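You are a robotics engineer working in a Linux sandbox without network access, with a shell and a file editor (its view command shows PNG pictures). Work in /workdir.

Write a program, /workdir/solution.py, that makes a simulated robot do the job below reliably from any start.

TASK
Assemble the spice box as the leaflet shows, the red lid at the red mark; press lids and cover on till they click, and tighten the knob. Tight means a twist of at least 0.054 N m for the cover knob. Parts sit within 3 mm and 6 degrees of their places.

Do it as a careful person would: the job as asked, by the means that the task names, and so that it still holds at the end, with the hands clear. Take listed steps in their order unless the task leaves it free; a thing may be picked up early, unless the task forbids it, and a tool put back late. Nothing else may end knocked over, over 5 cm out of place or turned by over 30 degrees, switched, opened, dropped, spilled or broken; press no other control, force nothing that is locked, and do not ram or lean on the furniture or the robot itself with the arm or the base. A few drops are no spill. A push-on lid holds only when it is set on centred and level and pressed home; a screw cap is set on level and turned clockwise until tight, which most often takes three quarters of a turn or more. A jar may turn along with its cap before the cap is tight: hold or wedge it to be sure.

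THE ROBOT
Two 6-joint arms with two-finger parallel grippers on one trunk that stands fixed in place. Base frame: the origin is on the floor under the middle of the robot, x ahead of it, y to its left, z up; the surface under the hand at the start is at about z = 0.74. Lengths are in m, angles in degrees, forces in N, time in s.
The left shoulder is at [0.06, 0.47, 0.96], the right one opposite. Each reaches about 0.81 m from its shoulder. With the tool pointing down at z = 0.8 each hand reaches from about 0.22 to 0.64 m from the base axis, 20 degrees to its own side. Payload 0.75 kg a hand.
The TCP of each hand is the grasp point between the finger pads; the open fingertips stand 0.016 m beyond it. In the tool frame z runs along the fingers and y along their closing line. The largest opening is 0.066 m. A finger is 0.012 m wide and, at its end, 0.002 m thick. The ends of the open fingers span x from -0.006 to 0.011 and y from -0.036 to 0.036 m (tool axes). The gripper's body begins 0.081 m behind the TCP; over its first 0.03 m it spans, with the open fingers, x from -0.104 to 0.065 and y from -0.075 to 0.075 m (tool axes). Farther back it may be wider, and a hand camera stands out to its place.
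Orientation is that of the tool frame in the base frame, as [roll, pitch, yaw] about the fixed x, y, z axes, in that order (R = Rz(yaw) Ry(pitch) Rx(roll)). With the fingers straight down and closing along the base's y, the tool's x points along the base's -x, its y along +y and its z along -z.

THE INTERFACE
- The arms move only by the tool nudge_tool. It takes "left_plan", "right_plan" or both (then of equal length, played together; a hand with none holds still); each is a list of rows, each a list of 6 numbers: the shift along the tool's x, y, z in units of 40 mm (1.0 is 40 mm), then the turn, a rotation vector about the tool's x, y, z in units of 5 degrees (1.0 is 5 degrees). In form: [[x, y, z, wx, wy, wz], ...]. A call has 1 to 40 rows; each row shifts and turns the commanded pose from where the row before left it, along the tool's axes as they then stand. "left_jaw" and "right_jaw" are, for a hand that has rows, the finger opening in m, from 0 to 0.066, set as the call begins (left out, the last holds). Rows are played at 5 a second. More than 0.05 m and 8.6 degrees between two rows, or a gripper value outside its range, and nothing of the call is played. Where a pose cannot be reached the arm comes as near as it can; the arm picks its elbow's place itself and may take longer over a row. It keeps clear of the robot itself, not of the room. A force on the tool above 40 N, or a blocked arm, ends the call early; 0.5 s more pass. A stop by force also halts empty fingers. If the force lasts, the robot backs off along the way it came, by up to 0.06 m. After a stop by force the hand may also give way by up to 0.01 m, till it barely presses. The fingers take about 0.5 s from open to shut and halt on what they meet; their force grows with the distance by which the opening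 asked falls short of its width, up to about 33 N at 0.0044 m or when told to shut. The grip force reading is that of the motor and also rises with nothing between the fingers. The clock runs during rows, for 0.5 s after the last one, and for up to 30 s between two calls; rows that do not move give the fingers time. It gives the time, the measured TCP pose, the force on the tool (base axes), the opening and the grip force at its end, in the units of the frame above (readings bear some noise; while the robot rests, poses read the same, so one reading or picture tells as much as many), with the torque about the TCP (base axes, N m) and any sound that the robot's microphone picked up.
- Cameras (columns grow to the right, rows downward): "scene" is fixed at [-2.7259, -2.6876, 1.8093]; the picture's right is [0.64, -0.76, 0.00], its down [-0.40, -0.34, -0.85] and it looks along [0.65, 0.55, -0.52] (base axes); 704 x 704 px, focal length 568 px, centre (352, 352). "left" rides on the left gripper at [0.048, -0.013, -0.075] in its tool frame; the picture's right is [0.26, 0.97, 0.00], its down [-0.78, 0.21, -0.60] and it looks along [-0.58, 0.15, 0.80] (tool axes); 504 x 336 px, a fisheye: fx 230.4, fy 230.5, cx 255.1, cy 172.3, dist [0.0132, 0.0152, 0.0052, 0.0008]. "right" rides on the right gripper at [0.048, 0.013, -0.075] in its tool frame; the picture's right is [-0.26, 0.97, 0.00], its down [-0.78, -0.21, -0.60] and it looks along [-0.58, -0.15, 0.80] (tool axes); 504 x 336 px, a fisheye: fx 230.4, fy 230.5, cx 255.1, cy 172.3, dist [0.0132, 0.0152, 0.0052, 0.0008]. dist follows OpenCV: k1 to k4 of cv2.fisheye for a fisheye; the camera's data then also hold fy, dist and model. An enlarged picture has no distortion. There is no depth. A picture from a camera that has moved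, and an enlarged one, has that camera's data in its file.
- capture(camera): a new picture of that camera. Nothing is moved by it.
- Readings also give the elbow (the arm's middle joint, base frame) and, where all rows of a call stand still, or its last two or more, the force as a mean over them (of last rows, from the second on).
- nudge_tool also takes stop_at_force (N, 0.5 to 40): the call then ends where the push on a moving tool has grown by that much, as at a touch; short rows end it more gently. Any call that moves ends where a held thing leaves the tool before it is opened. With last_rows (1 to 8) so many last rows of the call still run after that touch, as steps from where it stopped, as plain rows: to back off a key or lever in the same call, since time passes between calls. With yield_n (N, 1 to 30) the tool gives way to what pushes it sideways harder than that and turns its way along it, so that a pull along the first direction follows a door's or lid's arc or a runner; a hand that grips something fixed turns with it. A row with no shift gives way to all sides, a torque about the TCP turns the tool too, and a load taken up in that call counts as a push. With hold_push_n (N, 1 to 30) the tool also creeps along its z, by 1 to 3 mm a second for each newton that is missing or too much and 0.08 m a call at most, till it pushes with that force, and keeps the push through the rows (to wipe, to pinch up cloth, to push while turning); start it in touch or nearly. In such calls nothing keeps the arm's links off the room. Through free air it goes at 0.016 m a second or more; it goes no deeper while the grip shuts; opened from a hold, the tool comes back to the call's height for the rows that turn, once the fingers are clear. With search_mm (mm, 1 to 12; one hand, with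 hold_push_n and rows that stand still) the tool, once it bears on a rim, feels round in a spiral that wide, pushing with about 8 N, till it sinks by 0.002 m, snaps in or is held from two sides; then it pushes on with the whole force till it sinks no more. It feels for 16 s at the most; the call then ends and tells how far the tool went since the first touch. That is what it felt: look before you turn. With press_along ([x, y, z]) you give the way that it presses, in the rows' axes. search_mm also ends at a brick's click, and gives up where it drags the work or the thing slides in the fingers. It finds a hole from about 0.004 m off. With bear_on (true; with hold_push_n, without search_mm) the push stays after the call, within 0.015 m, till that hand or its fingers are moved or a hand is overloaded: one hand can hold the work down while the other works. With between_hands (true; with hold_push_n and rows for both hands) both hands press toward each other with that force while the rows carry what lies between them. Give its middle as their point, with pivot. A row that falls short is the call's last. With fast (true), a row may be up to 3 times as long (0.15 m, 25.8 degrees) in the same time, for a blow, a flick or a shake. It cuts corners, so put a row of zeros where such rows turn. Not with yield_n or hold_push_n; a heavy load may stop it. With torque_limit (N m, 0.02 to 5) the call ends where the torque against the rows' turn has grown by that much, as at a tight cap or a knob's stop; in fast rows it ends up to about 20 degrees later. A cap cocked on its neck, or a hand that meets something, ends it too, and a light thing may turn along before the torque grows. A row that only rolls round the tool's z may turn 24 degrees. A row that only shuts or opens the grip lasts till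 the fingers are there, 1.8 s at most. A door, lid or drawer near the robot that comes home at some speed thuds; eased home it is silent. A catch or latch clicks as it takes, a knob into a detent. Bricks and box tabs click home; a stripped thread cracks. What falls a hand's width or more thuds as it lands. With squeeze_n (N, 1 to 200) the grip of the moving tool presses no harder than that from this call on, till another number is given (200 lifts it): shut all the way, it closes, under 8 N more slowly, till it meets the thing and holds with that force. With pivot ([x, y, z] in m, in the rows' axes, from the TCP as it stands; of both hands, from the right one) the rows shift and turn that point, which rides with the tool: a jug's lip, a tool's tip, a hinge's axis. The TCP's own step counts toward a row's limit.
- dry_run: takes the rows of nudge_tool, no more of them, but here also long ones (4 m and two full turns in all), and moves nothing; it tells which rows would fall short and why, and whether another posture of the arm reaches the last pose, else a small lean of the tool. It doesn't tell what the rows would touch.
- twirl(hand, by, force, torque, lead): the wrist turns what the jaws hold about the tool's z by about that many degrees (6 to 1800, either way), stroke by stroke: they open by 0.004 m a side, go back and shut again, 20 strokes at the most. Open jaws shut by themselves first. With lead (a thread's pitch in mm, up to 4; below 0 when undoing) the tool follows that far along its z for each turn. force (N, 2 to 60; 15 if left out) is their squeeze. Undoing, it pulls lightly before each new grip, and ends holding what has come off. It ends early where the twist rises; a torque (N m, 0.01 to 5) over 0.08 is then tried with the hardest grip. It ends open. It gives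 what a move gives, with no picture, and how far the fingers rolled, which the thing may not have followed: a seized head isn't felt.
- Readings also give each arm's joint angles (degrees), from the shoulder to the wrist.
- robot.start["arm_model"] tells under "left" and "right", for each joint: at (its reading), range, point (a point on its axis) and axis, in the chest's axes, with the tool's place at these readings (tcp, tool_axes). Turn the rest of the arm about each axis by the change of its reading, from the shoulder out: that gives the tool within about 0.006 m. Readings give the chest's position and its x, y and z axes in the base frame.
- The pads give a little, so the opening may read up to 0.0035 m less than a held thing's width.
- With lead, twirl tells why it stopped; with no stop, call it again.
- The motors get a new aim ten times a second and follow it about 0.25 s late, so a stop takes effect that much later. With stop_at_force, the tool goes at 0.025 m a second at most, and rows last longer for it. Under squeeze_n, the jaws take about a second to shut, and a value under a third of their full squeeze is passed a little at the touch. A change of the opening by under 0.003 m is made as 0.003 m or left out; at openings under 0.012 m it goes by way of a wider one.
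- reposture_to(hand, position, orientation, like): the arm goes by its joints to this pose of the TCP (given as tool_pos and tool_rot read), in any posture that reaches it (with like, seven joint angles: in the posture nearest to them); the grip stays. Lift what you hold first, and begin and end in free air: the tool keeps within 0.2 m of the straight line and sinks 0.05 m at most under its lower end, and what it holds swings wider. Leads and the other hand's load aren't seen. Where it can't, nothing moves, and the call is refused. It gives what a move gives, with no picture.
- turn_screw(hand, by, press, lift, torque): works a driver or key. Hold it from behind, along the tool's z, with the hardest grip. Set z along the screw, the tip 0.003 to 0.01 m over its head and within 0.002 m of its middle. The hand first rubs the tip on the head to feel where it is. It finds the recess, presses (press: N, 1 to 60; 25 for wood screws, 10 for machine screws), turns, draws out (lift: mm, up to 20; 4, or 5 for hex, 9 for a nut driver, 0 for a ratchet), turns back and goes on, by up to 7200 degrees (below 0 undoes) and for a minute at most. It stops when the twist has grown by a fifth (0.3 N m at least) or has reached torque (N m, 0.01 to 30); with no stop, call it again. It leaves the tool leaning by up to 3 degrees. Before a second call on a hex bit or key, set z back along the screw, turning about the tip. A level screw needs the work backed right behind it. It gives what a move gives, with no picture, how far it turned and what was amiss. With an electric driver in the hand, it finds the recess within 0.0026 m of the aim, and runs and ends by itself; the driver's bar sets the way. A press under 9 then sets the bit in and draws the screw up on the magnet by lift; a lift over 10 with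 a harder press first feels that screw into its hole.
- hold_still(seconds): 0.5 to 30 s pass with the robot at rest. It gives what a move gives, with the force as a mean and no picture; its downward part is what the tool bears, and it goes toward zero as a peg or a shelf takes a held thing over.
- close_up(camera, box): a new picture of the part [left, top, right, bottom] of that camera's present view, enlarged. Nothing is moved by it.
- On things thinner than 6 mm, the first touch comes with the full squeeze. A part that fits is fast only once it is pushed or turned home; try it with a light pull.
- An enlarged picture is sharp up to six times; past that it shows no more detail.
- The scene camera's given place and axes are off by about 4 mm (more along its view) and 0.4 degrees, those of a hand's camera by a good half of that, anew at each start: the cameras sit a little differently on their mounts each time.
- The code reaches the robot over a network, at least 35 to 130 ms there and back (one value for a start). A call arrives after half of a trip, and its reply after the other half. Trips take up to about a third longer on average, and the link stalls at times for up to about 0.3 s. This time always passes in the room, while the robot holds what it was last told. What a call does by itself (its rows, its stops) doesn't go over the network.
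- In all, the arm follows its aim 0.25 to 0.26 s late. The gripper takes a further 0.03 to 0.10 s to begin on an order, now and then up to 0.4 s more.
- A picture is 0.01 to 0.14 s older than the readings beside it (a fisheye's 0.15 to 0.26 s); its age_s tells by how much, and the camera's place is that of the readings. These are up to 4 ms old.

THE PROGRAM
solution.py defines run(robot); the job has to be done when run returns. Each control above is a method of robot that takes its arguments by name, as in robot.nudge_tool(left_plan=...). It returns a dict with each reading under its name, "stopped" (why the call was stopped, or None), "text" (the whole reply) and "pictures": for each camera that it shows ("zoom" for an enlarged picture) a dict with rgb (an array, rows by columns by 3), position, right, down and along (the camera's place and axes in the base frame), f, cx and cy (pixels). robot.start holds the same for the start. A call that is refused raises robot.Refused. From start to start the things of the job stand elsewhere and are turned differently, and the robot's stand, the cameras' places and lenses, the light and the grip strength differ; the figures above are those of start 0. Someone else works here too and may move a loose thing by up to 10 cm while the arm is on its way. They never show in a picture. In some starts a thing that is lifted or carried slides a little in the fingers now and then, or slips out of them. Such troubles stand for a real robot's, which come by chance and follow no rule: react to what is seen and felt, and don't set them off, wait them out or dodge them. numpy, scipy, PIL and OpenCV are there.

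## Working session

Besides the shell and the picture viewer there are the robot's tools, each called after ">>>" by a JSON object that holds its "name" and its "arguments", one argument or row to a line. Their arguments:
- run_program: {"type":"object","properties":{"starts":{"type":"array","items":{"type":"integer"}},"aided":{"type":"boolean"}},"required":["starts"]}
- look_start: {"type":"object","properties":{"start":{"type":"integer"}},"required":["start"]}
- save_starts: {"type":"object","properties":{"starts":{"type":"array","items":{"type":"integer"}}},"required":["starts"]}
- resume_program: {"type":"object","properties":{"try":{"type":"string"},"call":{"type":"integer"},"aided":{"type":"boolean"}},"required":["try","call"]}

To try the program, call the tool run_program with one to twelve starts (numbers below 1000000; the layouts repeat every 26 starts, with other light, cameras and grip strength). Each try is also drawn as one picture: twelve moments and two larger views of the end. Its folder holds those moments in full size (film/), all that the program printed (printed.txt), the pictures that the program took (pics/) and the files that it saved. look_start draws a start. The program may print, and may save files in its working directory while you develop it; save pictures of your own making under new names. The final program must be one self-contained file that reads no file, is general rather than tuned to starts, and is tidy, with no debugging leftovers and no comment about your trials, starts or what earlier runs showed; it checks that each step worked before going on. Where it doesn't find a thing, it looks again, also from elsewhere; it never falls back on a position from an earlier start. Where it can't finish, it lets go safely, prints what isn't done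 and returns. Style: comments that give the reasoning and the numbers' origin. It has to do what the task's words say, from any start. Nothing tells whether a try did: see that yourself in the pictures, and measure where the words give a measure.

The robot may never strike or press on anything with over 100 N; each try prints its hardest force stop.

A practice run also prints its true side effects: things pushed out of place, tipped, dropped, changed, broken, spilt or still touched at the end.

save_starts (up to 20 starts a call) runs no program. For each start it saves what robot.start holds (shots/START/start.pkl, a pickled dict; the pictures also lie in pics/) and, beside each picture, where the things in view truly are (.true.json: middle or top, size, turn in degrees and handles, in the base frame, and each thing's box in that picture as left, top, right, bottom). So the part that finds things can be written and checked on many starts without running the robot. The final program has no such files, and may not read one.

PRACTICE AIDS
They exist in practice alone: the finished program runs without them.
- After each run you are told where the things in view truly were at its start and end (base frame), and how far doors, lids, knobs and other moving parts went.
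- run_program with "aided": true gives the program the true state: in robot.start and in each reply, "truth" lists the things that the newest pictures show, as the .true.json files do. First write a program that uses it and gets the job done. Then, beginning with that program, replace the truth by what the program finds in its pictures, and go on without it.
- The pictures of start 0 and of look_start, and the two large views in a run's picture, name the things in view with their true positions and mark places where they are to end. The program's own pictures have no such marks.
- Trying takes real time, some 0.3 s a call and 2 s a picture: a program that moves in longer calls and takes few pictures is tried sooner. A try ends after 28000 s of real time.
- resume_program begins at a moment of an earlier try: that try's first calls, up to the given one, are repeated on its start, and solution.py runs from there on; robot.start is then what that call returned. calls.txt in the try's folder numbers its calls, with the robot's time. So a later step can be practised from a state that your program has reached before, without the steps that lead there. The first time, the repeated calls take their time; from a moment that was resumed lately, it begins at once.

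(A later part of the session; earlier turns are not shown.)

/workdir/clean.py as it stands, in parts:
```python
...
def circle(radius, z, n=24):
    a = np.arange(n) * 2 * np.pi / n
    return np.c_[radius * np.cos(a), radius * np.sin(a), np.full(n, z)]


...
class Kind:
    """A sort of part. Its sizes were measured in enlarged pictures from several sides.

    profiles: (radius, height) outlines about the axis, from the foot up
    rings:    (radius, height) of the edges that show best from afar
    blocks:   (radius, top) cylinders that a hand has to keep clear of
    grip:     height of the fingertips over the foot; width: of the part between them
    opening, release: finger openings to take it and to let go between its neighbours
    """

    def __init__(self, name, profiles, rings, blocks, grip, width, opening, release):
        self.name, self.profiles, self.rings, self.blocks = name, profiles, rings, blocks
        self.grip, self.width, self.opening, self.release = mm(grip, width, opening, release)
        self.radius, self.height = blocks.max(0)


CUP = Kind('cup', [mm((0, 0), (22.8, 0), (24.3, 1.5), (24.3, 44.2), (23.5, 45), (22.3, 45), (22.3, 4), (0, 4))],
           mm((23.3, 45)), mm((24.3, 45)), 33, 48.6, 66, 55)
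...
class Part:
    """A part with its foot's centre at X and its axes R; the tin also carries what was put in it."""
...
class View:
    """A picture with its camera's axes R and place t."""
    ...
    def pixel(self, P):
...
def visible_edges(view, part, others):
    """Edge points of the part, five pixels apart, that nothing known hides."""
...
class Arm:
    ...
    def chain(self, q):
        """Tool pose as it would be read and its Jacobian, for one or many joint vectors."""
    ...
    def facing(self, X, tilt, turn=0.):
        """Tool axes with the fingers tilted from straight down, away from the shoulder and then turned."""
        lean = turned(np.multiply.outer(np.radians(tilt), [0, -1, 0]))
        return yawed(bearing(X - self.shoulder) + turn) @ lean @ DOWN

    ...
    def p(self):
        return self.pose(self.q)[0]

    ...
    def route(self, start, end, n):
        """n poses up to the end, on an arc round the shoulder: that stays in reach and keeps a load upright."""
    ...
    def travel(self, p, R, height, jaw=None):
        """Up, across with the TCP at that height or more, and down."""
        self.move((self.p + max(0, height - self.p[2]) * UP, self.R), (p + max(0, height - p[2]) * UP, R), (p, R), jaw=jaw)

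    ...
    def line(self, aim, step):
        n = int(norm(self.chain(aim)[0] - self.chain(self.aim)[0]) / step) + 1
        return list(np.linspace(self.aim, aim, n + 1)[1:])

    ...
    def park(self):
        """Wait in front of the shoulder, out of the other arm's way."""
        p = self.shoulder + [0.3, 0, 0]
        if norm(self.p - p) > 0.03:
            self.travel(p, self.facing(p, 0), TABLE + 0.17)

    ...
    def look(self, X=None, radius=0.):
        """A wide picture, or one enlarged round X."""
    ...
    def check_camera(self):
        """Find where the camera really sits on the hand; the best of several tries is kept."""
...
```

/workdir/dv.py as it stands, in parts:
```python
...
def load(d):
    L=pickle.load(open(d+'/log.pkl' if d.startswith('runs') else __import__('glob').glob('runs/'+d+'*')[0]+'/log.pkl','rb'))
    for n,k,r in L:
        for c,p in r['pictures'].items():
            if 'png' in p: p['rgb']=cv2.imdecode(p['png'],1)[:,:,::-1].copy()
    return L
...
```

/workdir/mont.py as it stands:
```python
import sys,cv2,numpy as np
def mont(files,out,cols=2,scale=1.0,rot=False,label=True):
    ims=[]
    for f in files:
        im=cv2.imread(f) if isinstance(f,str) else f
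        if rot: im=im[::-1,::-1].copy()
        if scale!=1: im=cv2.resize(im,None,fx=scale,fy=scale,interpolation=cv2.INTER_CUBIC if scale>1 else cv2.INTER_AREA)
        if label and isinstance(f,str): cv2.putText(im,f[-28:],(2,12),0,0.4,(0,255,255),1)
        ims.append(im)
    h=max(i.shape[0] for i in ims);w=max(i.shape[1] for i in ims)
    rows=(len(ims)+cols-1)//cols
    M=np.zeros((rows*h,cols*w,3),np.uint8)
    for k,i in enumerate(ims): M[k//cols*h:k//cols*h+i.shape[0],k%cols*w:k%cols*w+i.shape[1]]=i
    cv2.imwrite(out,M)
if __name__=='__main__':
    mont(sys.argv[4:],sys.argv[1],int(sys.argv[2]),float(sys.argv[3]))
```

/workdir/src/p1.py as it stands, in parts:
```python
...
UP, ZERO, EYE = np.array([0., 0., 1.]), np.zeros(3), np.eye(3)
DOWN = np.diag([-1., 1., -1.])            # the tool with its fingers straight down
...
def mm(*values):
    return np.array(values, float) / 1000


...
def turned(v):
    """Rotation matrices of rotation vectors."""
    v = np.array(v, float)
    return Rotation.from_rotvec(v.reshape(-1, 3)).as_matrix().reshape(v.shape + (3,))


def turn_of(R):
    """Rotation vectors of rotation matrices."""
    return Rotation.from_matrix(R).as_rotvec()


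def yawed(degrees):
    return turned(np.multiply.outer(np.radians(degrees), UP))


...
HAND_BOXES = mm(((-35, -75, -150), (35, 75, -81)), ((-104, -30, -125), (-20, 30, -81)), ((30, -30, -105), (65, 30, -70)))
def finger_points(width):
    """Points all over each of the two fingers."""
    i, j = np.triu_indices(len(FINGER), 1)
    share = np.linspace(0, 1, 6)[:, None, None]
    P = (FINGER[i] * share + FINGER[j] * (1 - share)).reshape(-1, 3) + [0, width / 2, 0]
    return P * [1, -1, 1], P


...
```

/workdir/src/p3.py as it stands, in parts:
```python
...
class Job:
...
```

```bash
cd /workdir; cat > o.sh <<'EOF'
# usage: sh o.sh RUN_startN [from-pattern] [lines]
f=$(ls -d runs/$1*|head -1)/out.txt
sed -n "/${2:-.}/,\$p" $f | head -${3:-150} | sed 's/  */ /g; s/\[ /[/g; s/^ //; s/ $//; s/ fit / /' | tr '\n' ';' | sed 's/;\([A-Z][A-Z][A-Z]\)/\n\1/g'; echo
EOF
sh o.sh 025_start0 . 190
```

```text
camera right [-2.3 1.5 2.4] 0.83;camera left [1.1 -2.1 0.4] 0.94;#6 tin 0.62 d[-0.9 0.8 -1.5] lean[-0.2 -0.0] T[8 -1 -2];#6 tin 0.24 d[2.0 0.9 0.7] lean[-0.2 2.0] T[132 28 1];#7 tin 0.59 d[-0.2 -0.2 -0.8] lean[-0.6 0.4] T[8 -2 -2];camera right [-2.3 1.5 2.5] 0.93;#10 tin 0.65 d[-0.6 1.8 -1.7] lean[-0.2 0.5] T[5 -1 -2];#10 tin 0.65 d[-0.6 0.8 -1.7] lean[-0.2 0.5] T[5 -1 -2];#11 tin 0.65 d[-0.4 -0.3 -0.1] lean[-0.6 0.7] T[4 -1 -2];#13 tin 0.65 d[-0.6 2.0 -2.4] lean[0.1 0.6] T[4 0 -2];#13 tin 0.65 d[-0.6 1.1 -2.5] lean[0.1 0.6] T[4 0 -3];#14 tin 0.62 d[-0.0 -0.2 -0.4] lean[-0.0 0.9] T[4 -1 -3];#16 tin 0.62 d[1.5 1.3 -0.7] lean[0.5 -0.6] T[1 0 -1];#16 tin 0.62 d[1.5 0.5 -0.7] lean[0.5 -0.6] T[1 0 -1];#17 tin 0.57 d[0.2 0.6 -0.3] lean[0.5 -0.6] T[1 1 -1];#19 tin 0.66 d[0.1 0.3 -0.1] lean[-0.7 -0.5] T[4 -1 0];#19 tin 0.66 d[0.1 -0.7 -0.1] lean[-0.7 -0.5] T[4 -1 0];#20 tin 0.63 d[-0.2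 -0.1 -0.4] lean[-0.6 -0.1] T[4 -1 0];#23 tin 0.59 d[1.9 -1.8 -1.2] lean[-0.8 1.0] T[2 -3 -1];#23 tin 0.35 d[1.0 0.4 -1.0] lean[-1.3 1.3] T[67 -2 -1];#24 tin 0.70 d[-0.7 0.7 0.5] lean[-0.8 -0.1] T[2 -2 -1];#26 tin 0.66 d[0.5 0.9 0.5] lean[-0.6 0.9] T[1 -3 1];#26 tin 0.66 d[0.5 -0.1 0.5] lean[-0.6 1.0] T[1 -3 1];#27 tin 0.66 d[-0.3 0.2 -0.2] lean[-0.4 0.7] T[0 -3 0];#29 tin 0.64 d[-1.6 1.4 2.4] lean[0.4 1.6] T[0 -4 2];#29 tin 0.64 d[-1.6 0.7 2.4] lean[0.4 1.6] T[0 -4 2];#30 tin 0.60 d[0.0 0.0 -0.4] lean[0.3 1.3] T[0 -4 2];#32 tin 0.60 d[-0.0 -1.8 -1.4] lean[-0.2 1.1] T[2 -4 -1];#32 tin 0.60 d[-0.0 -2.8 -1.4] lean[-0.2 1.1] T[2 -4 -1];#33 tin 0.69 d[0.1 0.5 0.2] lean[-0.4 0.0] T[2 -3 -1];#11 tin 0.65 d[-0.0 0.0 -0.0] lean[-0.0 0.1] T[-1 -1 0];#14 tin 0.62 d[0.0 0.0 -0.0] lean[0.2 0.1] T[-1 -1 0];#17 tin 0.57 d[-0.0 -0.0 0.0] lean[-0.1 -0.1] T[-2 0 0];#20 tin 0.63 d[0.0 -0.0 -0.0] lean[0.2 -0.1] T[0 0 0];#24 tin 0.70 d[-0.0 -0.0 0.0] lean[-0.2 -0.3] T[-1 0 -1];#27 tin 0.66 d[0.0 -0.0 -0.0] lean[0.3 -0.0] T[-1 -1 0];#30 tin 0.60 d[0.0 0.0 -0.0] lean[-0.1 0.2] T[-1 -2 1];#33 tin 0.70 d[0.0 0.0 0.0] lean[0.0 0.0] T[-1 0 0];#11 tin 0.65 d[0.0 -0.0 0.0] lean[-0.0 0.1] T[-1 -1 0];#14 tin 0.62 d[-0.0 -0.0 -0.0] lean[0.2 0.1] T[-1 -1 0];#17 tin 0.57 d[0.0 0.0 -0.0] lean[-0.1 -0.2] T[-2 0 0];#20 tin 0.63 d[0.0 -0.0 -0.0] lean[0.2 -0.1] T[0 0 0];#24 tin 0.70 d[0.0 0.0 -0.0] lean[-0.2 -0.3] T[-1 0 -1];#27 tin 0.66 d[-0.0 0.0 -0.0] lean[0.3 -0.0] T[-1 -1 0];#30 tin 0.60 d[0.0 0.0 0.0] lean[-0.1 0.2] T[-1 -2 1];#33 tin 0.69 d[-0.0 -0.0 0.0] lean[0.0 0.0] T[-1 0 0]
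CAL right [-0.5 -0.1 -0.1 1.1 0.3 -3.2] [-1.1 -1.5 1.4] left [-0.1 0.1 0.1 0.5 0.5 -2.7] [1.1 1.5 0.5] tin [405.0 13.2 740.0] 179.1
SURVEY #33;scan #34 left;#36 white 0.75 d[-1.1 -0.6 0.3] lean[-0.1 0.0] T[0 0 0];#37 yellow 0.74 d[0.6 -0.4 -0.3] lean[0.0 0.1] T[0 -1 0];#38 black 0.69 d[1.8 -0.9 -0.2] lean[0.1 -0.1] T[0 -1 0];#39 blue 0.69 d[0.1 1.0 0.1] lean[0.0 -0.0] T[0 -1 0];#40 cup 0.27 d[10.0 -9.7 -8.8] lean[0.3 -0.3] T[90 -287 -9];#41 cup 0.56 d[2.1 1.0 1.1] lean[-0.3 -0.2] T[-1 -1 1];#42 cup 0.73 d[2.4 0.7 0.6] lean[-0.2 -0.2] T[0 -1 1];#43 cup 0.61 d[0.7 0.9 -1.3] lean[-0.2 -0.1] T[1 1 -1];scan #44 left;#46 cup 0.38 d[0.2 0.3 4.4] lean[0.5 0.4] T[187 -210 4];#47 cup 0.20 d[-11.9 1.8 3.8] lean[-0.1 -0.0] T[265 -165 4];scan #48 left;#50 cup 0.08 d[-1.1 4.1 3.0] lean[-0.1 -0.1] T[67 -155 3];scan #51 left;#53 cup 0.34 d[16.0 -1.8 -12.0] lean[-0.5 -1.0] T[-15 -76 -12];#54 cup 0.35 d[16.8 -7.9 -12.2] lean[-0.8 -0.8] T[55 -42 -12];#55 cup 0.65 d[-0.6 0.6 2.3] lean[-0.1 0.1] T[2 0 2];#56 cup 0.55 d[0.7 -0.6 1.6] lean[-0.1 0.1] T[2 1 2];#57 cup 0.54 d[0.6 0.5 2.2] lean[-0.4 0.1] T[1 0 2];#58 cup 0.09 d[2.6 -5.7 -0.6] lean[-0.2 0.3] T[-10 29 -1];#59 cup 0.17 d[4.0 1.6 -1.5] lean[-0.0 -0.3] T[-68 115 -1];scan #61 right;#63 orange 0.71 d[0.5 0.9 -0.9] lean[0.2 -0.2] T[0 -1 -1];#64 red 0.75 d[0.5 -0.3 -0.6] lean[0.3 -0.1] T[0 -2 -1];#65 cover 0.76 d[1.5 0.3 -1.3] lean[0.0 -0.2] T[-1 -2 -1];#65 cover 0.42 d[-0.6 -0.4 -0.2] lean[0.5 0.0] T[-1 -2 -2];#66 knob 0.57 d[-2.8 1.4 -1.0] lean[0.5 -0.2];#67 cup 0.27 d[11.7 10.3 -10.0] lean[0.1 -0.1] T[92 -160 -10];#68 cup 0.31 d[15.4 -8.9 -10.9] lean[0.4 -0.3] T[116 -496 -11];scan #69 right;#71 green 0.67 d[0.5 -0.0 -0.7] lean[0.1 -0.2] T[0 0 -1];#72 cup 0.39 d[7.8 4.8 -4.2] lean[0.4 0.2] T[195 -250 -4];#73 cup 0.24 d[-1.0 -0.3 4.9] lean[-0.1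 -0.7] T[181 -370 5];#74 cup 0.27 d[-4.6 -4.4 3.1] lean[0.0 0.1] T[222 -361 3];#75 cup 0.36 d[-1.6 -0.0 -1.7] lean[0.3 0.5] T[231 -207 -2];scan #76 right;#78 cup 0.08 d[-3.9 -0.6 0.5] lean[0.1 -0.1] T[62 -289 0];scan #79 right;#81 cup 0.23 d[8.4 5.6 -5.3] lean[0.7 -0.0] T[201 -372 -5];#82 cup 0.10 d[-0.6 -2.6 5.9] lean[-0.2 -0.0] T[177 -461 6];scan #83 right;#85 cup 0.27 d[8.6 12.6 -10.5] lean[0.3 0.1] T[98 -164 -10];#86 cup 0.28 d[1.2 3.4 0.1] lean[-0.0 0.2] T[200 -380 0];scan #87 right;#89 cup 0.28 d[2.5 13.2 -9.0] lean[0.2 0.1] T[111 -171 -9];#90 cup 0.28 d[0.3 2.0 1.6] lean[0.1 -0.5] T[187 -380 2];#91 cup 0.31 d[0.3 5.2 -2.2] lean[-0.0 0.6] T[191 -254 -2];scan #92 right;scan #94 right;#96 cup 0.31 d[5.1 1.9 -2.6] lean[0.9 0.5] T[205 -384 -3];scan #98 left;#100 cup 0.63 d[-0.7 -0.5 1.4] lean[-0.0 -0.3] T[-2 -1 1]
SURVEYED #100 missing []
PLAN #100 cup [329 171] left take 10/0 put 10/0;#102 cup 0.57 d[9.9 4.1 0.8] lean[-0.3 0.2] T[-44 -21 1];#104 cup 0.05 d[-0.7 -2.6 3.5] lean[-0.0 0.2] T[-61 -31 4];the centre cup: the cup is not to be seen where it was;#108 tin 0.58 d[2.0 -2.3 -1.1] lean[-0.2 0.6] T[0 -1 -1];#108 tin 0.58 d[0.9 -2.3 -1.1] lean[-0.2 0.6] T[0 -1 -1];#109 tin 0.70 d[-0.5 0.6 0.7] lean[-0.0 -0.0] T[-1 0 0]
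SURVEY #109;scan #110 left;#112 white 0.73 d[-1.6 -0.9 0.5] lean[-0.0 0.0] T[-1 0 0];#113 yellow 0.73 d[0.2 0.3 -0.1] lean[0.0 0.0] T[-1 -1 0];#114 black 0.69 d[1.5 -0.4 0.0] lean[0.1 -0.1] T[-1 -1 0];#115 blue 0.68 d[0.1 1.4 -0.3] lean[0.0 -0.1] T[0 -1 0];#116 cup 0.29 d[10.6 -10.3 -9.8] lean[0.1 -0.3] T[91 -288 -10];#117 cup 0.72 d[1.4 1.6 0.7] lean[-0.1 -0.3] T[-1 -1 1];#118 cup 0.56 d[1.3 0.7 1.2] lean[-0.3 -0.3] T[-2 -1 1];#119 cup 0.60 d[-1.5 0.0 1.6] lean[-0.1 -0.2] T[-2 -1 2];#120 cup 0.63 d[-0.5 0.4 -0.4] lean[-0.2 -0.1] T[-1 0 0];#121 cup 0.28 d[0.5 2.1 2.1] lean[-0.0 -0.1] T[-36 -36 2];scan #122 left;#124 cup 0.37 d[0.8 -0.7 4.1] lean[0.3 0.3] T[188 -210 4];#125 cup 0.19 d[-2.6 -5.4 -4.8] lean[-0.3 -0.1] T[186 -66 -5];scan #126 left;scan #128 left;#130 cup 0.31 d[10.2 -1.3 -8.3] lean[0.0 0.2] T[-21 -76 -8];#131 cup 0.34 d[12.4 -6.5 -9.8] lean[0.1 -0.8] T[51 -40 -10];#132 cup 0.56 d[1.4 0.0 1.7] lean[0.0 0.1] T[1 1 2];#133 cup 0.66 d[-0.9 0.6 2.3] lean[-0.1 0.1] T[1 0 2];#134 cup 0.55 d[1.0 0.4 1.9] lean[-0.4 0.1] T[1 0 2];scan #136 right;#138 orange 0.70 d[-1.4 0.1 -0.6] lean[0.2 -0.3] T[0 -1 -1];#139 red 0.75 d[-1.1 -1.4 -0.1] lean[0.2 -0.1] T[-1 -1 0];#140 cover 0.78 d[0.2 0.1 -2.0] lean[0.0 -0.2] T[-1 -2 -2];#140 cover 0.45 d[-0.6 -0.1 0.3] lean[0.5 -0.0] T[-1 -2 -2];#141 knob 0.55 d[-3.6 1.5 -1.4] lean[0.6 -0.1];scan #142 right;#144 green 0.68 d[0.2 0.1 -0.6] lean[0.2 -0.2] T[0 0 -1]
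SURVEYED #144 missing []
PLAN #144 cup [397 203] left take 10/0 put 10/0;#147 cup 0.60 d[1.3 -0.3 0.8] lean[-0.3 0.1] T[-1 -1 1];#149 cup 0.55 d[-0.0 -0.0 -0.1] lean[-0.3 0.0] T[-1 -1 1];#151 cup 0.56 d[0.3 -0.1 -0.1] lean[-0.3 0.1] T[-1 -1 1];sink push 0 err [-1.3 -0.8 -0.4] F[0.4 -0.1 1.9];#155 cup 0.52 d[-0.0 -0.3 0.1] lean[0.4 -0.1] T[-1 -1 2] tilt1;picked w47.6 held [9.0 -0.2 49.1];#157 cup 0.62 d[-0.1 -0.2 -0.2] lean[-0.2 0.1] T[-1 -1 1];#157 tin 0.65 d[-0.6 -0.9 -0.0] lean[0.0 0.1] T[-1 -1 0];offset [0.8 2.7 43.7];#159 cup 0.63 d[-0.1 -0.1 -0.1] lean[-0.3 0.6] T[-2 -1 1] tilt1;#159 tin 0.64 d[-0.6 -0.0 0.6] lean[0.5 0.1] T[-2 -1 0];offset [2.4 -5.3 6.7];#161 cup 0.64 d[-0.1 -0.0 0.0] lean[-0.1 0.1] T[-2 -1 0];#161 tin 0.62 d[0.1 -0.1 -0.0] lean[0.6 0.2] T[-2 -1 0];offset [-1.4 0.7 5.2];#163 cup 0.62 d[-0.1 -0.2 -0.1] lean[0.0 0.2] T[-2 -1 1];#163 tin 0.63 d[-0.3 0.1 -0.1] lean[0.3 0.2] T[-2 -1 0];offset [0.6 -1.0 4.9];#165 cup 0.62 d[-0.1 -0.1 -0.1] lean[-0.1 -0.1] T[-2 -1 1];#165 tin 0.63 d[-0.0 -0.1 0.2] lean[0.5 0.2] T[-2 -1 0];offset [0.6 0.5 3.5];sink push 0 err [-0.4 -0.7 0.5] F[0.4 -0.2 5.0];#167 cup 0.59 d[-0.3 0.1 0.3] lean[0.1 -0.2] T[-2 -1 1];#167 tin 0.63 d[-0.2 -0.2 0.2] lean[0.3 0.1] T[-2 -1 0];offset [-0.4 -0.2 0.7];sink push 0 err [-0.3 -0.4 0.7] F[0.8 0.2 4.0];#171 tin 0.62 d[0.0 0.1 0.1] lean[0.4 0.2] T[-2 -1 0];#171 cup 0.67 d[-0.1 -0.5 0.3] lean[-0.2 0.1] T[-2 -2 1]
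PLAN #171 cup [474 221] left take 20/0 put 20/0;#173 cup 0.56 d[1.3 -0.3 1.0] lean[-0.3 -0.0] T[-1 -1 1];#175 cup 0.53 d[0.1 -0.3 0.1] lean[-0.4 0.0] T[-1 -1 1];sink push 0 err [-0.7 0.4 0.1] F[0.9 -0.1 1.7];#179 cup 0.48 d[0.2 -0.0 -0.1] lean[0.2 -0.4] T[-1 -1 2] tilt1;picked w47.6 held [16.0 0.1 49.1];#181 cup 0.59 d[0.1 -0.0 -0.1] lean[-0.1 0.5] T[-2 -2 1];#181 tin 0.61 d[-0.4 -0.1 -0.7] lean[0.0 -0.7] T[-2 -1 0];offset [-1.9 -4.6 46.0];#183 cup 0.63 d[0.2 0.1 -0.3] lean[-0.1 0.0] T[-3 -1 1];#183 tin 0.61 d[-0.5 -0.0 0.9] lean[0.0 -0.6] T[-3 -1 0];offset [4.4 1.1 7.4];#185 cup 0.61 d[0.2 0.1 -0.1] lean[-0.0 0.1] T[-3 -1 1];#185 tin 0.59 d[0.4 -0.4 0.8] lean[-0.1 -0.5] T[-2 -2 0];offset [-0.3 2.5 3.3];#187 cup 0.60 d[0.1 0.2 0.2] lean[-0.1 0.2] T[-2 -1 1];#187 tin 0.60 d[-0.1 0.4 0.5] lean[0.0 -0.5] T[-2 -2 0];offset [0.3 -0.7 3.8];sink push 0 err [-0.2 -0.9 8.7] F[-5.0 6.0 8.0];#189 cup 0.62 d[0.1 0.1 0.0] lean[-0.2 0.4] T[-3 -2 1];#189 tin 0.58 d[0.2 0.0 0.7] lean[0.0 -0.5] T[-3 -2 0];
```

```bash
cd /workdir; cat > o.py <<'EOF'
import sys,glob,re
# o.py RUN [from call] [to call] [v]: compact log
f=glob.glob('runs/'+sys.argv[1]+'*')[0]+'/out.txt';a=int(sys.argv[2]) if len(sys.argv)>2 else 0;b=int(sys.argv[3]) if len(sys.argv)>3 else 10**9;v=len(sys.argv)>4
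n=0;out=''
for l in open(f):
    m=re.search(r'#(\d+)',l)
    if m: n=max(n,int(m[1]))
    if not a<=n<=b: continue
    s=re.sub(r' +',' ',l.strip()).replace('[ ','[').replace(' fit ',' ')
    if not v:
        if ' fit ' in l or s.startswith(('scan','camera')): continue
        s=s.replace('offset ','o').replace('sink push ','s').replace(' err ','').replace('picked ','')
        s=re.sub(r' F\[.* (\S+)\]',r'F\1',s)
    out+=('\n' if l[0]!=' ' else ';')+s
print(out)
EOF
python3 o.py 025_start0 171 300; python3 o.py 025_start3 0 420
```

```text
PLAN #171 cup [474 221] left take 20/0 put 20/0;s0[-0.7 0.4 0.1]F1.7;w47.6 held [16.0 0.1 49.1];o[-1.9 -4.6 46.0];o[4.4 1.1 7.4];o[-0.3 2.5 3.3];o[0.3 -0.7 3.8];s0[-0.2 -0.9 8.7]F8.0;o[-0.2 -1.3 8.6];s5[-0.6 0.2 1.0]F7.3;o[-0.8 0.7 0.9];s0[-1.1 0.8 0.9]F2.3
PLAN #195 cup [453 295] left take 15/0 put 15/10;s0[-1.0 -0.1 1.3]F1.8;w47.8 held [12.3 0.2 50.2];o[-2.2 -1.5 46.5];o[4.4 0.7 4.9];o[1.3 -0.8 2.4];o[0.1 0.9 2.1];s0[0.8 -0.2 1.8]F2.5;o[0.5 -0.3 0.7];s0[0.5 -0.4 0.3]F1.2
PLAN #217 cup [245 172] right take 30/0 put 30/-20;#225 right hand out of reach, approached as far as the arm can: row 2 (row 2: the arm would meet the robot's body; short by 0.004 m and 0.0 degrees)
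outer cup 3: the right arm was stopped: out of reach
SURVEY #230
SURVEYED #275 missing []
PLAN #275 cup [245 172] right take 30/0 put 30/-20;#285 right hand out of reach, approached as far as the arm can: row 3 (row 3: the arm would meet the robot's body; short by 0.004 m and 0.0 degrees)
outer cup 3: the right arm was stopped: out of reach
SURVEY #290

CAL right [-1.7 -0.0 -0.0 3.3 -2.3 2.0] [-1.1 2.1 3.3] left [0.8 0.2 0.2 -1.4 -0.7 -2.3] [1.1 -2.1 -0.1] tin [459.0 -44.7 740.0] 178.3
SURVEY #33
SURVEYED #124 missing []
PLAN #124 cup [527 128] left take 25/0 put 25/0;s0[1.1 -0.1 0.3]F1.4;w47.9 held [20.3 0.1 47.0];o[-4.2 -2.2 48.0];o[2.4 1.0 3.9];o[1.1 -1.0 5.3];o[1.2 -0.2 5.1];o[0.1 0.9 4.0];s0[0.6 -1.0 1.6]F5.3;o[-0.3 -0.5 1.2];s0[0.3 -0.8 1.1]F5.1
PLAN #149 cup [342 177] right take 40/0 put 40/20;s0[-2.3 -1.0 -2.5]F1.5;w46.4 held [24.8 -0.4 41.2];o[9.6 -11.4 52.4];o[-0.0 -1.1 0.8];o[-0.7 -0.7 2.1];s0[-1.1 1.1 2.5]F4.7;o[-0.9 0.1 1.4];s0[-0.9 0.1 1.3]F3.8
PLAN #170 cup [581 284] left take 30/-10 put 30/10;s0[-0.1 0.4 -0.5]F1.4;w47.5 held [22.5 -0.1 45.4];o[-8.0 7.2 42.3];o[0.0 4.3 5.0];o[1.0 -0.7 6.1];o[-0.2 0.9 0.1];s0[1.8 -1.2 0.5]F0.2;o[0.5 -0.5 1.3];s0[-0.1 -0.1 0.2]F1.4
PLAN #195 cup [580 214] left take 30/0 put 30/0;s0[-1.5 -1.7 -1.1]F1.9;w47.9 held [21.8 0.3 45.0];o[-5.1 -3.4 46.2];o[3.6 4.2 3.6];o[1.8 0.5 3.4];o[1.8 -1.1 3.6];o[0.4 0.4 5.0];s0[0.3 -0.1 1.5]F1.7;o[1.5 -2.4 -0.3];s5[-1.2 0.3 -2.1]F4.1;o[1.8 -3.9 -2.5];o[-0.6 -0.0 6.1];s0[-1.9 -1.2 0.7]F1.8;o[-1.3 -0.1 0.3];s0[0.3 -1.1 -0.6]F6.1
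PLAN #225 cup [437 152] left take 20/0 put 20/-20;s0[0.2 -1.1 -0.6]F1.7;w47.9 held [16.5 -0.0 47.6];o[-1.5 0.7 43.5];o[3.8 1.0 5.9];o[1.9 -1.3 5.6];o[1.8 -0.6 6.3];o[-0.5 -0.9 4.0];o[0.5 -1.2 6.3];o[0.5 -0.4 4.5];s0[-0.3 -0.1 0.9]F3.9;o[-0.2 -0.0 0.8];s0[-0.1 0.1 0.8]F4.9
PLAN #253 cup [457 287] left take 15/0 put 15/0;s0[0.6 0.6 0.5]F1.0;w47.9 held [13.2 0.1 49.2];o[-1.3 -0.2 44.5];o[1.5 0.1 5.9];o[0.4 -0.1 4.3];s0[0.3 -0.3 1.2]F3.0;o[0.9 -1.0 0.1];s0[0.8 -0.9 -0.0]F3.4
PLAN #275 cup [326 336] left take 10/0 put 10/-10;s0[-0.9 1.4 -0.4]F1.7;w47.9 held [8.0 0.1 50.2];o[-3.7 4.0 41.2];o[3.0 0.0 8.0];o[2.0 0.1 5.1];o[-0.3 -1.3 4.6];o[1.0 -0.8 5.2];o[0.1 0.6 3.6];s0[0.2 0.1 0.8]F4.9;o[0.2 0.0 0.6];s0[0.0 0.0 0.6]F5.3
PLAN #301 white [655 251] left take 20/0 put 20/0;s0[-1.6 -0.1 -1.6]F3.0;w13.7 held [6.0 0.1 27.1];o[-1.8 -3.7 28.9];o[3.1 2.8 6.3];o[1.8 -1.5 5.1];o[0.1 -0.0 4.4];s8[0.3 -1.1 1.0]F11.7;s18[-0.0 -1.1 0.7]F15.4;#322 heard: snap;s28[-0.1 -0.7 -0.3]F20.7;s0[-0.0 -0.9 1.0]F4.0
the black lid: there is no way to take the lid to its place
SURVEY #333
SURVEYED #392 missing []
the black lid: there is no way to take the lid to its place
SURVEY #397
```

```bash
cd /workdir; cat > ov.py <<'EOF'
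import sys,pickle,glob
from clean import *
from dv import load
from mont import mont
def shots(run):
    d=glob.glob('runs/'+run+'*')[0];return load(d),pickle.load(open(d+'/fits.pkl','rb'))
def draw(L,F,n,s=1):
    v=View(list(L[n][2]['pictures'].values())[0]);im=cv2.resize(v.rgb[:,:,::-1],None,fx=s,fy=s,interpolation=cv2.INTER_CUBIC)
    fs=[f for f in F if f[0]==n]
    for k,f in enumerate(fs[-3:]):
        v.R,v.t=f[1],f[2];p=Part(CUP,f[4],f[5]);p.solids=f[6];others=[]
        for X,R,so in f[13]: o=Part(CUP,X,R);o.solids=so;others.append(o)
        P,T=visible_edges(v,p,others)
        for u in v.pixel(P): cv2.circle(im,(int(((u[0]+.5)*s-.5)*16),int(((u[1]+.5)*s-.5)*16)),8,[(0,255,0),(255,0,255),(0,255,255)][k],-1,cv2.LINE_AA,4)
    im=im[::-1,::-1].copy();cv2.putText(im,'#%d '%n+' '.join('%s %.2f'%(f[3],f[7]) for f in fs[-3:]),(4,14),0,.5,(0,255,255),1);return im
if __name__=='__main__':
    L,F=shots(sys.argv[1]);ns=[int(a) for a in sys.argv[2:]]
    mont([draw(L,F,n) for n in ns],'v/a.jpg',min(3,len(ns)))
EOF
python3 o.py 025_start3 211 224 v; python3 ov.py 025_start3 213 215 217
```

```text
;#211 cup 0.47 d[0.4 -0.0 -0.2] lean[0.0 0.2] T[3 -1 0] tilt1;#211 tin 0.43 d[0.5 0.2 0.9] lean[0.4 -0.6] T[3 0 -1];offset [1.8 -1.1 3.6];#213 cup 0.45 d[0.4 0.3 0.1] lean[-0.1 -0.0] T[3 -1 -1] tilt1;#213 tin 0.44 d[-0.1 0.1 0.2] lean[0.5 -0.6] T[3 0 -1];offset [0.4 0.4 5.0];sink push 0 err [0.3 -0.1 1.5] F[0.7 -0.1 1.7];#215 cup 0.45 d[1.3 -2.1 -1.0] lean[-0.6 1.1] T[4 -3 -1] tilt1;#215 tin 0.42 d[-0.2 -0.1 0.0] lean[0.8 0.3] T[3 -1 -1];offset [1.5 -2.4 -0.3];sink push 5 err [-1.2 0.3 -2.1] F[-3.0 5.2 4.1];#217 cup 0.41 d[1.1 -2.0 -0.6] lean[-0.2 1.4] T[4 -5 -3];#217 tin 0.41 d[-1.8 1.7 -0.9] lean[1.0 0.1] T[2 -1 -1];offset [1.8 -3.9 -2.5];#219 cup 0.43 d[-1.5 3.2 1.8] lean[0.3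 -1.6] T[3 -1 -1] tilt1;#219 tin 0.32 d[-0.6 4.2 -0.0] lean[-0.1 -0.8] T[2 -1 0];offset [-0.6 -0.0 6.1];sink push 0 err [-1.9 -1.2 0.7] F[0.7 -0.2 1.8];#221 cup 0.42 d[-0.6 1.1 0.6] lean[0.8 -0.1] T[1 0 0] tilt1;#221 tin 0.42 d[-0.5 -1.3 0.3] lean[0.9 0.2] T[2 0 -1];offset [-1.3 -0.1 0.3];sink push 0 err [0.3 -1.1 -0.6] F[1.6 -3.0 6.1]
```

View /workdir/v/a.jpg

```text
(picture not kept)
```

```bash
cd /workdir; cat > mk.sh <<'EOF'
cat src/p1.py src/p2.py src/p3.py > clean.py
cat clean.py $1 src/dev.py > solution.py && python3 -c "import solution"
EOF
cat > e.py <<'EOF'

def run(robot):
    j=Job(robot);r,l=j.arms
    for a in j.arms: a.park();a.check_camera()
    # trunk limit
    for a in (r,):
      for tilt in (10,30):
        for y in (-.1,0,.1,.17):
            row=''
            for x in (.2,.23,.26,.29,.32):
                X=np.array([x,y,.88]);R=a.facing(X,tilt)
                p0,R0,_=a.chain(a.q)
                poses=[(p0,R0),*a.route((p0,R0),(X,R),8)]
                rows=[np.r_[A[1].T@(B[0]-A[0])/.04,np.degrees(turn_of(A[1].T@B[1]))/5].tolist() for A,B in zip(poses[:-1],poses[1:])]
                t=robot._r.dry_run(right_plan=rows)['text'];row+=' B' if 'body' in t else ' x' if 'short' in t else ' .'
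            print('TRUNK',tilt,y,row)
    print(t[-300:])
    for yaw in (0,180):
        X=np.array([.45,.12,.93]);l.travel(X,yawed(-60 if yaw==0 else 0)@DOWN if 0 else yawed(0 if yaw==0 else -90)@DOWN,.95)
        R=yawed(75)@turned([0,-np.radians(50),0])@DOWN;c=np.array([.40,-.10,1.0]);r.travel(c-R@r.camera_t,R,.95)
        r.look();r.look(l.p+l.R@mm(20,0,-60),.09)
EOF
sh mk.sh e.py
```

```text
(no output)
```

>>> {"name": "run_program", "arguments": {
  "starts": [0],
  "aided": true
}}

```text
start 0: the program ran to its end; ended at 27 s after 52 calls; force stops 0; side effects: none; picture: runs/026_start0/film.png
truly, at the start (base frame, m): spice tin middle [0.406, 0.014, 0.756], turned -91.0 degrees; spice cup middle [0.331, 0.172, 0.762], turned 104.0 degrees; spice cup middle [0.476, 0.222, 0.762], turned 6.0 degrees; spice cup middle [0.561, 0.364, 0.762], turned -8.0 degrees; spice cup middle [0.244, 0.273, 0.762], turned -89.0 degrees; spice cup middle [0.244, 0.171, 0.762], turned 20.0 degrees; spice cup middle [0.326, 0.284, 0.762], turned 157.0 degrees; spice cup middle [0.454, 0.296, 0.762], turned 158.0 degrees; red cup lid middle [0.594, -0.09, 0.751], turned -41.0 degrees; yellow cup lid middle [0.558, 0.164, 0.751], turned -93.0 degrees; green cup lid middle [0.624, -0.289, 0.751], turned -92.0 degrees; black cup lid middle [0.557, -0.007, 0.751], turned -91.0 degrees; white cup lid middle [0.575, 0.282, 0.751], turned -89.0 degrees; blue cup lid middle [0.596, 0.088, 0.751], turned -79.0 degrees; orange cup lid middle [0.575, -0.182, 0.751], turned -147.0 degrees; clear cover middle [0.386, -0.227, 0.777], turned -86.0 degrees
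truly, at the end (base frame, m): spice tin middle [0.406, 0.014, 0.756], turned -91.0 degrees; spice cup middle [0.331, 0.172, 0.762], turned 104.0 degrees; spice cup middle [0.476, 0.222, 0.762], turned 6.0 degrees; spice cup middle [0.561, 0.364, 0.762], turned -8.0 degrees; spice cup middle [0.244, 0.273, 0.762], turned -89.0 degrees; spice cup middle [0.244, 0.171, 0.762], turned 20.0 degrees; spice cup middle [0.326, 0.284, 0.762], turned 157.0 degrees; spice cup middle [0.454, 0.296, 0.762], turned 158.0 degrees; red cup lid middle [0.594, -0.09, 0.751], turned -41.0 degrees; yellow cup lid middle [0.558, 0.164, 0.751], turned -93.0 degrees; green cup lid middle [0.624, -0.289, 0.751], turned -92.0 degrees; black cup lid middle [0.557, -0.007, 0.751], turned -91.0 degrees; white cup lid middle [0.575, 0.282, 0.751], turned -89.0 degrees; blue cup lid middle [0.596, 0.088, 0.751], turned -79.0 degrees; orange cup lid middle [0.575, -0.182, 0.751], turned -147.0 degrees; clear cover middle [0.386, -0.227, 0.777], turned -86.0 degrees
every row is in reach
calls 12 cpu 0
```

```bash
cd /workdir; grep TRUNK runs/026_start0/out.txt; cat > t27.py <<'EOF'
from ov import *
L,F=shots('026_start0');ims=[]
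for i,(n,k,r) in enumerate(L):
    if 'left_tool_pos' in r: last=r
    if n=='close_up' and i>6:
        v=View(r['pictures']['zoom']);p=np.array(last['left_tool_pos']);R=Rotation.from_euler('xyz',last['left_tool_rot'],degrees=True).as_matrix()
        im=cv2.convertScaleAbs(np.sqrt(v.rgb[:,:,::-1]/255.)*255)
        im=cv2.resize(im,None,fx=1.5,fy=1.5)
        for lo,hi in HAND_BOXES[2:]:
            c=np.stack(np.meshgrid(*zip(lo,hi)),-1).reshape(-1,3);uv=v.pixel(p+c@R.T)*1.5
            for a in range(8):
                for b in range(a):
                    if (c[a]!=c[b]).sum()==1: cv2.line(im,tuple(uv[a].astype(int).tolist()),tuple(uv[b].astype(int).tolist()),(0,255,0),1)
        for P in (*finger_points(.066)[0][::7],mm(48,-13,-75)): cv2.circle(im,tuple((v.pixel(p+R@P)*1.5).astype(int).tolist()),2,(255,0,255),-1)
        ims.append(im[::-1,::-1])
mont(ims,'v/a.jpg',2)
EOF
python3 t27.py
```

```text
TRUNK 10 -0.1  . . . . .
TRUNK 10 0  . . . . .
TRUNK 10 0.1  . . . . .
TRUNK 10 0.17  x x x x x
TRUNK 30 -0.1  . . . . .
TRUNK 30 0  . . . . .
TRUNK 30 0.1  . . . . .
TRUNK 30 0.17  . . . . .
```

View /workdir/v/a.jpg

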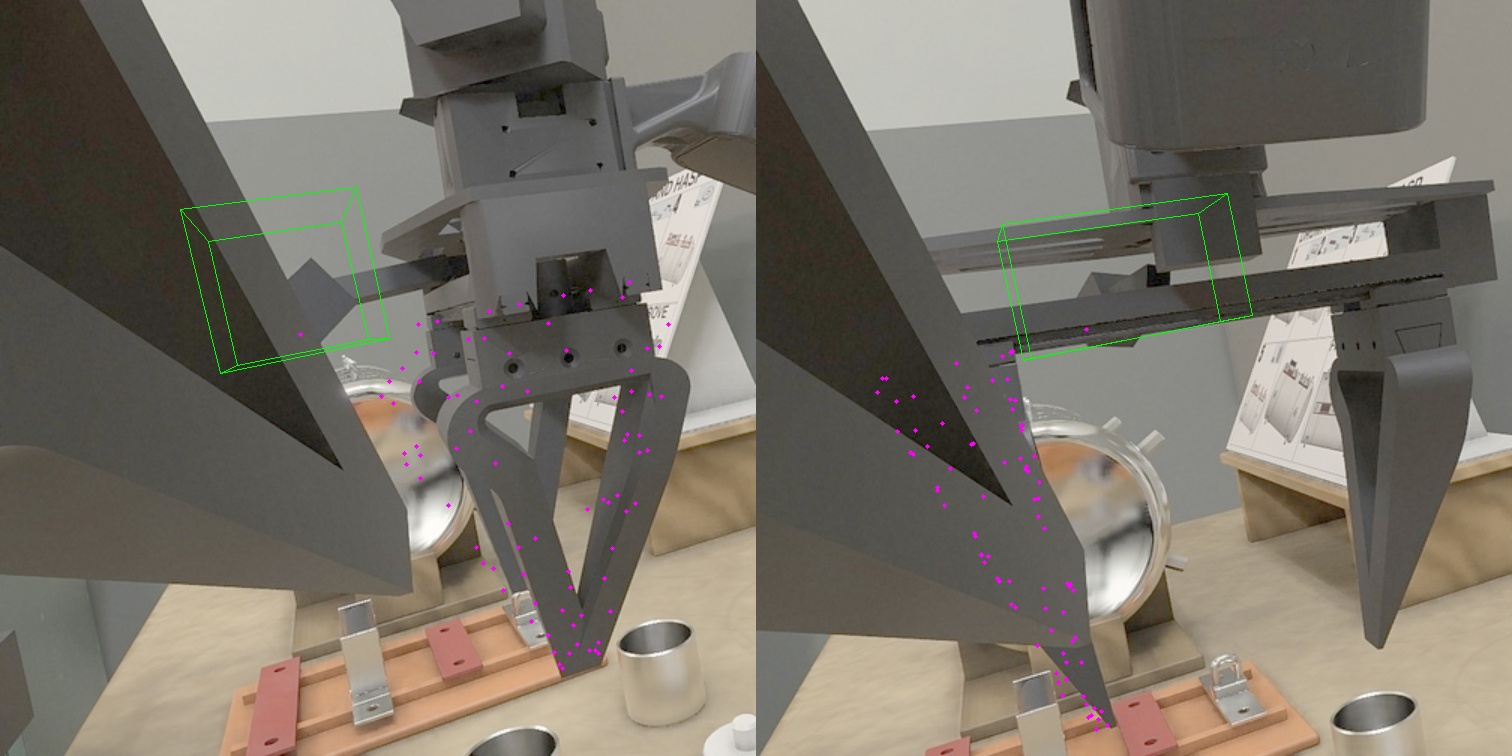

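```bash
cd /workdir; cat > e.py <<'EOF'

def run(robot):
    j=Job(robot);r,l=j.arms
    for a in j.arms: a.park()
    a=r
    for z in (.77,.82):
      for tilt in (0,15,30):
        out=''
        for y in (-.3,-.2,-.1,0,.1,.17):
            row=''
            for x in (.17,.2,.23,.26,.29):
                X=np.array([x,y,z]);R=a.facing(X,tilt)
                p0,R0,_=a.chain(a.q)
                poses=[(p0,R0),*a.route((p0,R0),(X+.1*UP,R),6),(X,R)]
                rows=[np.r_[A[1].T@(B[0]-A[0])/.04,np.degrees(turn_of(A[1].T@B[1]))/5].tolist() for A,B in zip(poses[:-1],poses[1:])]
                t=robot._r.dry_run(right_plan=rows)['text'];row+='B' if 'body' in t else 'x' if 'short' in t else '.'
            out+=' '+row
        print('trunk',z,tilt,out)
EOF
sh mk.sh e.py
```

```text
(no output)
```

>>> {"name": "run_program", "arguments": {
  "starts": [0],
  "aided": true
}}

```text
start 0: the program ran to its end; ended at 21 s after 182 calls; force stops 0; side effects: none; picture: runs/027_start0/film.png
truly, at the start (base frame, m): spice tin middle [0.406, 0.014, 0.756], turned -91.0 degrees; spice cup middle [0.331, 0.172, 0.762], turned 104.0 degrees; spice cup middle [0.476, 0.222, 0.762], turned 6.0 degrees; spice cup middle [0.561, 0.364, 0.762], turned -8.0 degrees; spice cup middle [0.244, 0.273, 0.762], turned -89.0 degrees; spice cup middle [0.244, 0.171, 0.762], turned 20.0 degrees; spice cup middle [0.326, 0.284, 0.762], turned 157.0 degrees; spice cup middle [0.454, 0.296, 0.762], turned 158.0 degrees; red cup lid middle [0.594, -0.09, 0.751], turned -41.0 degrees; yellow cup lid middle [0.558, 0.164, 0.751], turned -93.0 degrees; green cup lid middle [0.624, -0.289, 0.751], turned -92.0 degrees; black cup lid middle [0.557, -0.007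, 0.751], turned -91.0 degrees; white cup lid middle [0.575, 0.282, 0.751], turned -89.0 degrees; blue cup lid middle [0.596, 0.088, 0.751], turned -79.0 degrees; orange cup lid middle [0.575, -0.182, 0.751], turned -147.0 degrees; clear cover middle [0.386, -0.227, 0.777], turned -86.0 degrees
truly, at the end (base frame, m): spice tin middle [0.406, 0.014, 0.756], turned -91.0 degrees; spice cup middle [0.331, 0.172, 0.762], turned 104.0 degrees; spice cup middle [0.476, 0.222, 0.762], turned 6.0 degrees; spice cup middle [0.561, 0.364, 0.762], turned -8.0 degrees; spice cup middle [0.244, 0.273, 0.762], turned -89.0 degrees; spice cup middle [0.244, 0.171, 0.762], turned 20.0 degrees; spice cup middle [0.326, 0.284, 0.762], turned 157.0 degrees; spice cup middle [0.454, 0.296, 0.762], turned 158.0 degrees; red cup lid middle [0.594, -0.09, 0.751], turned -41.0 degrees; yellow cup lid middle [0.558, 0.164, 0.751], turned -93.0 degrees; green cup lid middle [0.624, -0.289, 0.751], turned -92.0 degrees; black cup lid middle [0.557, -0.007, 0.751], turned -91.0 degrees; white cup lid middle [0.575, 0.282, 0.751], turned -89.0 degrees; blue cup lid middle [0.596, 0.088, 0.751], turned -79.0 degrees; orange cup lid middle [0.575, -0.182, 0.751], turned -147.0 degrees; clear cover middle [0.386, -0.227, 0.777], turned -86.0 degrees
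trunk 0.77 0  BBB.. BBB.. BBB.. BBB.. BBBxx xxxxx
trunk 0.77 15  BBB.. BBB.. BBB.. BBB.. BBB.. Bxxxx
trunk 0.77 30  BBBB. BBBB. BBBx. BBBB. BBBB. BBBB.
trunk 0.82 0  BB... BB... BB... BB... BBxxx xxxxx
trunk 0.82 15  BB... BB... BB... BB... BB... xxxxx
trunk 0.82 30  BB... BB... BB... BB... BBB.. BBB..
calls 2 cpu 0
```

```bash
cd /workdir; cat > e.py <<'EOF'

def run(robot):
    j=Job(robot);r,l=j.arms
    for a in j.arms: a.park()
    a=l;D=[]
    def ok(X,R):
        p0,R0,_=a.chain(a.q)
        poses=[(p0,R0),*a.route((p0,R0),(X+.12*UP,R),4),(X,R)]
        rows=[np.r_[A[1].T@(B[0]-A[0])/.04,np.degrees(turn_of(A[1].T@B[1]))/5].tolist() for A,B in zip(poses[:-1],poses[1:])]
        return 'body' not in robot._r.dry_run(left_plan=rows)['text']
    for z in (.765,.79,.82):
      for tilt in (-10,0,15,30):
        row=[]
        for head in (0,-45,-90,-135):
            R=yawed(head)@turned([0,-np.radians(tilt),0])@DOWN;lo,hi=.12,.34
            for i in range(6):
                m=(lo+hi)/2
                if ok(np.array([m,.15,z]),R): hi=m
                else: lo=m
            row.append(round(hi*1000));D.append((z,tilt,head,hi))
        print('Trunk',z,tilt,row)
    _pk.dump(D,open('trunk.pkl','wb'))
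EOF
sh mk.sh e.py
```

```text
(no output)
```

>>> {"name": "run_program", "arguments": {
  "starts": [0],
  "aided": true
}}

```text
start 0: the program ran to its end; ended at 28 s after 290 calls; force stops 0; side effects: none; picture: runs/028_start0/film.png
truly, at the start (base frame, m): spice tin middle [0.406, 0.014, 0.756], turned -91.0 degrees; spice cup middle [0.331, 0.172, 0.762], turned 104.0 degrees; spice cup middle [0.476, 0.222, 0.762], turned 6.0 degrees; spice cup middle [0.561, 0.364, 0.762], turned -8.0 degrees; spice cup middle [0.244, 0.273, 0.762], turned -89.0 degrees; spice cup middle [0.244, 0.171, 0.762], turned 20.0 degrees; spice cup middle [0.326, 0.284, 0.762], turned 157.0 degrees; spice cup middle [0.454, 0.296, 0.762], turned 158.0 degrees; red cup lid middle [0.594, -0.09, 0.751], turned -41.0 degrees; yellow cup lid middle [0.558, 0.164, 0.751], turned -93.0 degrees; green cup lid middle [0.624, -0.289, 0.751], turned -92.0 degrees; black cup lid middle [0.557, -0.007, 0.751], turned -91.0 degrees; white cup lid middle [0.575, 0.282, 0.751], turned -89.0 degrees; blue cup lid middle [0.596, 0.088, 0.751], turned -79.0 degrees; orange cup lid middle [0.575, -0.182, 0.751], turned -147.0 degrees; clear cover middle [0.386, -0.227, 0.777], turned -86.0 degrees
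truly, at the end (base frame, m): spice tin middle [0.406, 0.014, 0.756], turned -91.0 degrees; spice cup middle [0.331, 0.172, 0.762], turned 104.0 degrees; spice cup middle [0.476, 0.222, 0.762], turned 6.0 degrees; spice cup middle [0.561, 0.364, 0.762], turned -8.0 degrees; spice cup middle [0.244, 0.273, 0.762], turned -89.0 degrees; spice cup middle [0.244, 0.171, 0.762], turned 20.0 degrees; spice cup middle [0.326, 0.284, 0.762], turned 157.0 degrees; spice cup middle [0.454, 0.296, 0.762], turned 158.0 degrees; red cup lid middle [0.594, -0.09, 0.751], turned -41.0 degrees; yellow cup lid middle [0.558, 0.164, 0.751], turned -93.0 degrees; green cup lid middle [0.624, -0.289, 0.751], turned -92.0 degrees; black cup lid middle [0.557, -0.007, 0.751], turned -91.0 degrees; white cup lid middle [0.575, 0.282, 0.751], turned -89.0 degrees; blue cup lid middle [0.596, 0.088, 0.751], turned -79.0 degrees; orange cup lid middle [0.575, -0.182, 0.751], turned -147.0 degrees; clear cover middle [0.386, -0.227, 0.777], turned -86.0 degrees
calls 2 cpu 1
```

```bash
cd /workdir; grep Trunk runs/028*/out.txt
```

```text
Trunk 0.765 -10 [192, 230, 233, 244]
Trunk 0.765 0 [227, 237, 233, 237]
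Trunk 0.765 15 [258, 251, 247, 227]
Trunk 0.765 30 [271, 268, 251, 216]
Trunk 0.79 -10 [189, 227, 233, 240]
Trunk 0.79 0 [199, 233, 233, 233]
Trunk 0.79 15 [213, 244, 233, 223]
Trunk 0.79 30 [271, 258, 233, 216]
Trunk 0.82 -10 [185, 216, 223, 220]
Trunk 0.82 0 [189, 220, 220, 216]
Trunk 0.82 15 [192, 223, 223, 213]
Trunk 0.82 30 [202, 230, 227, 213]
```

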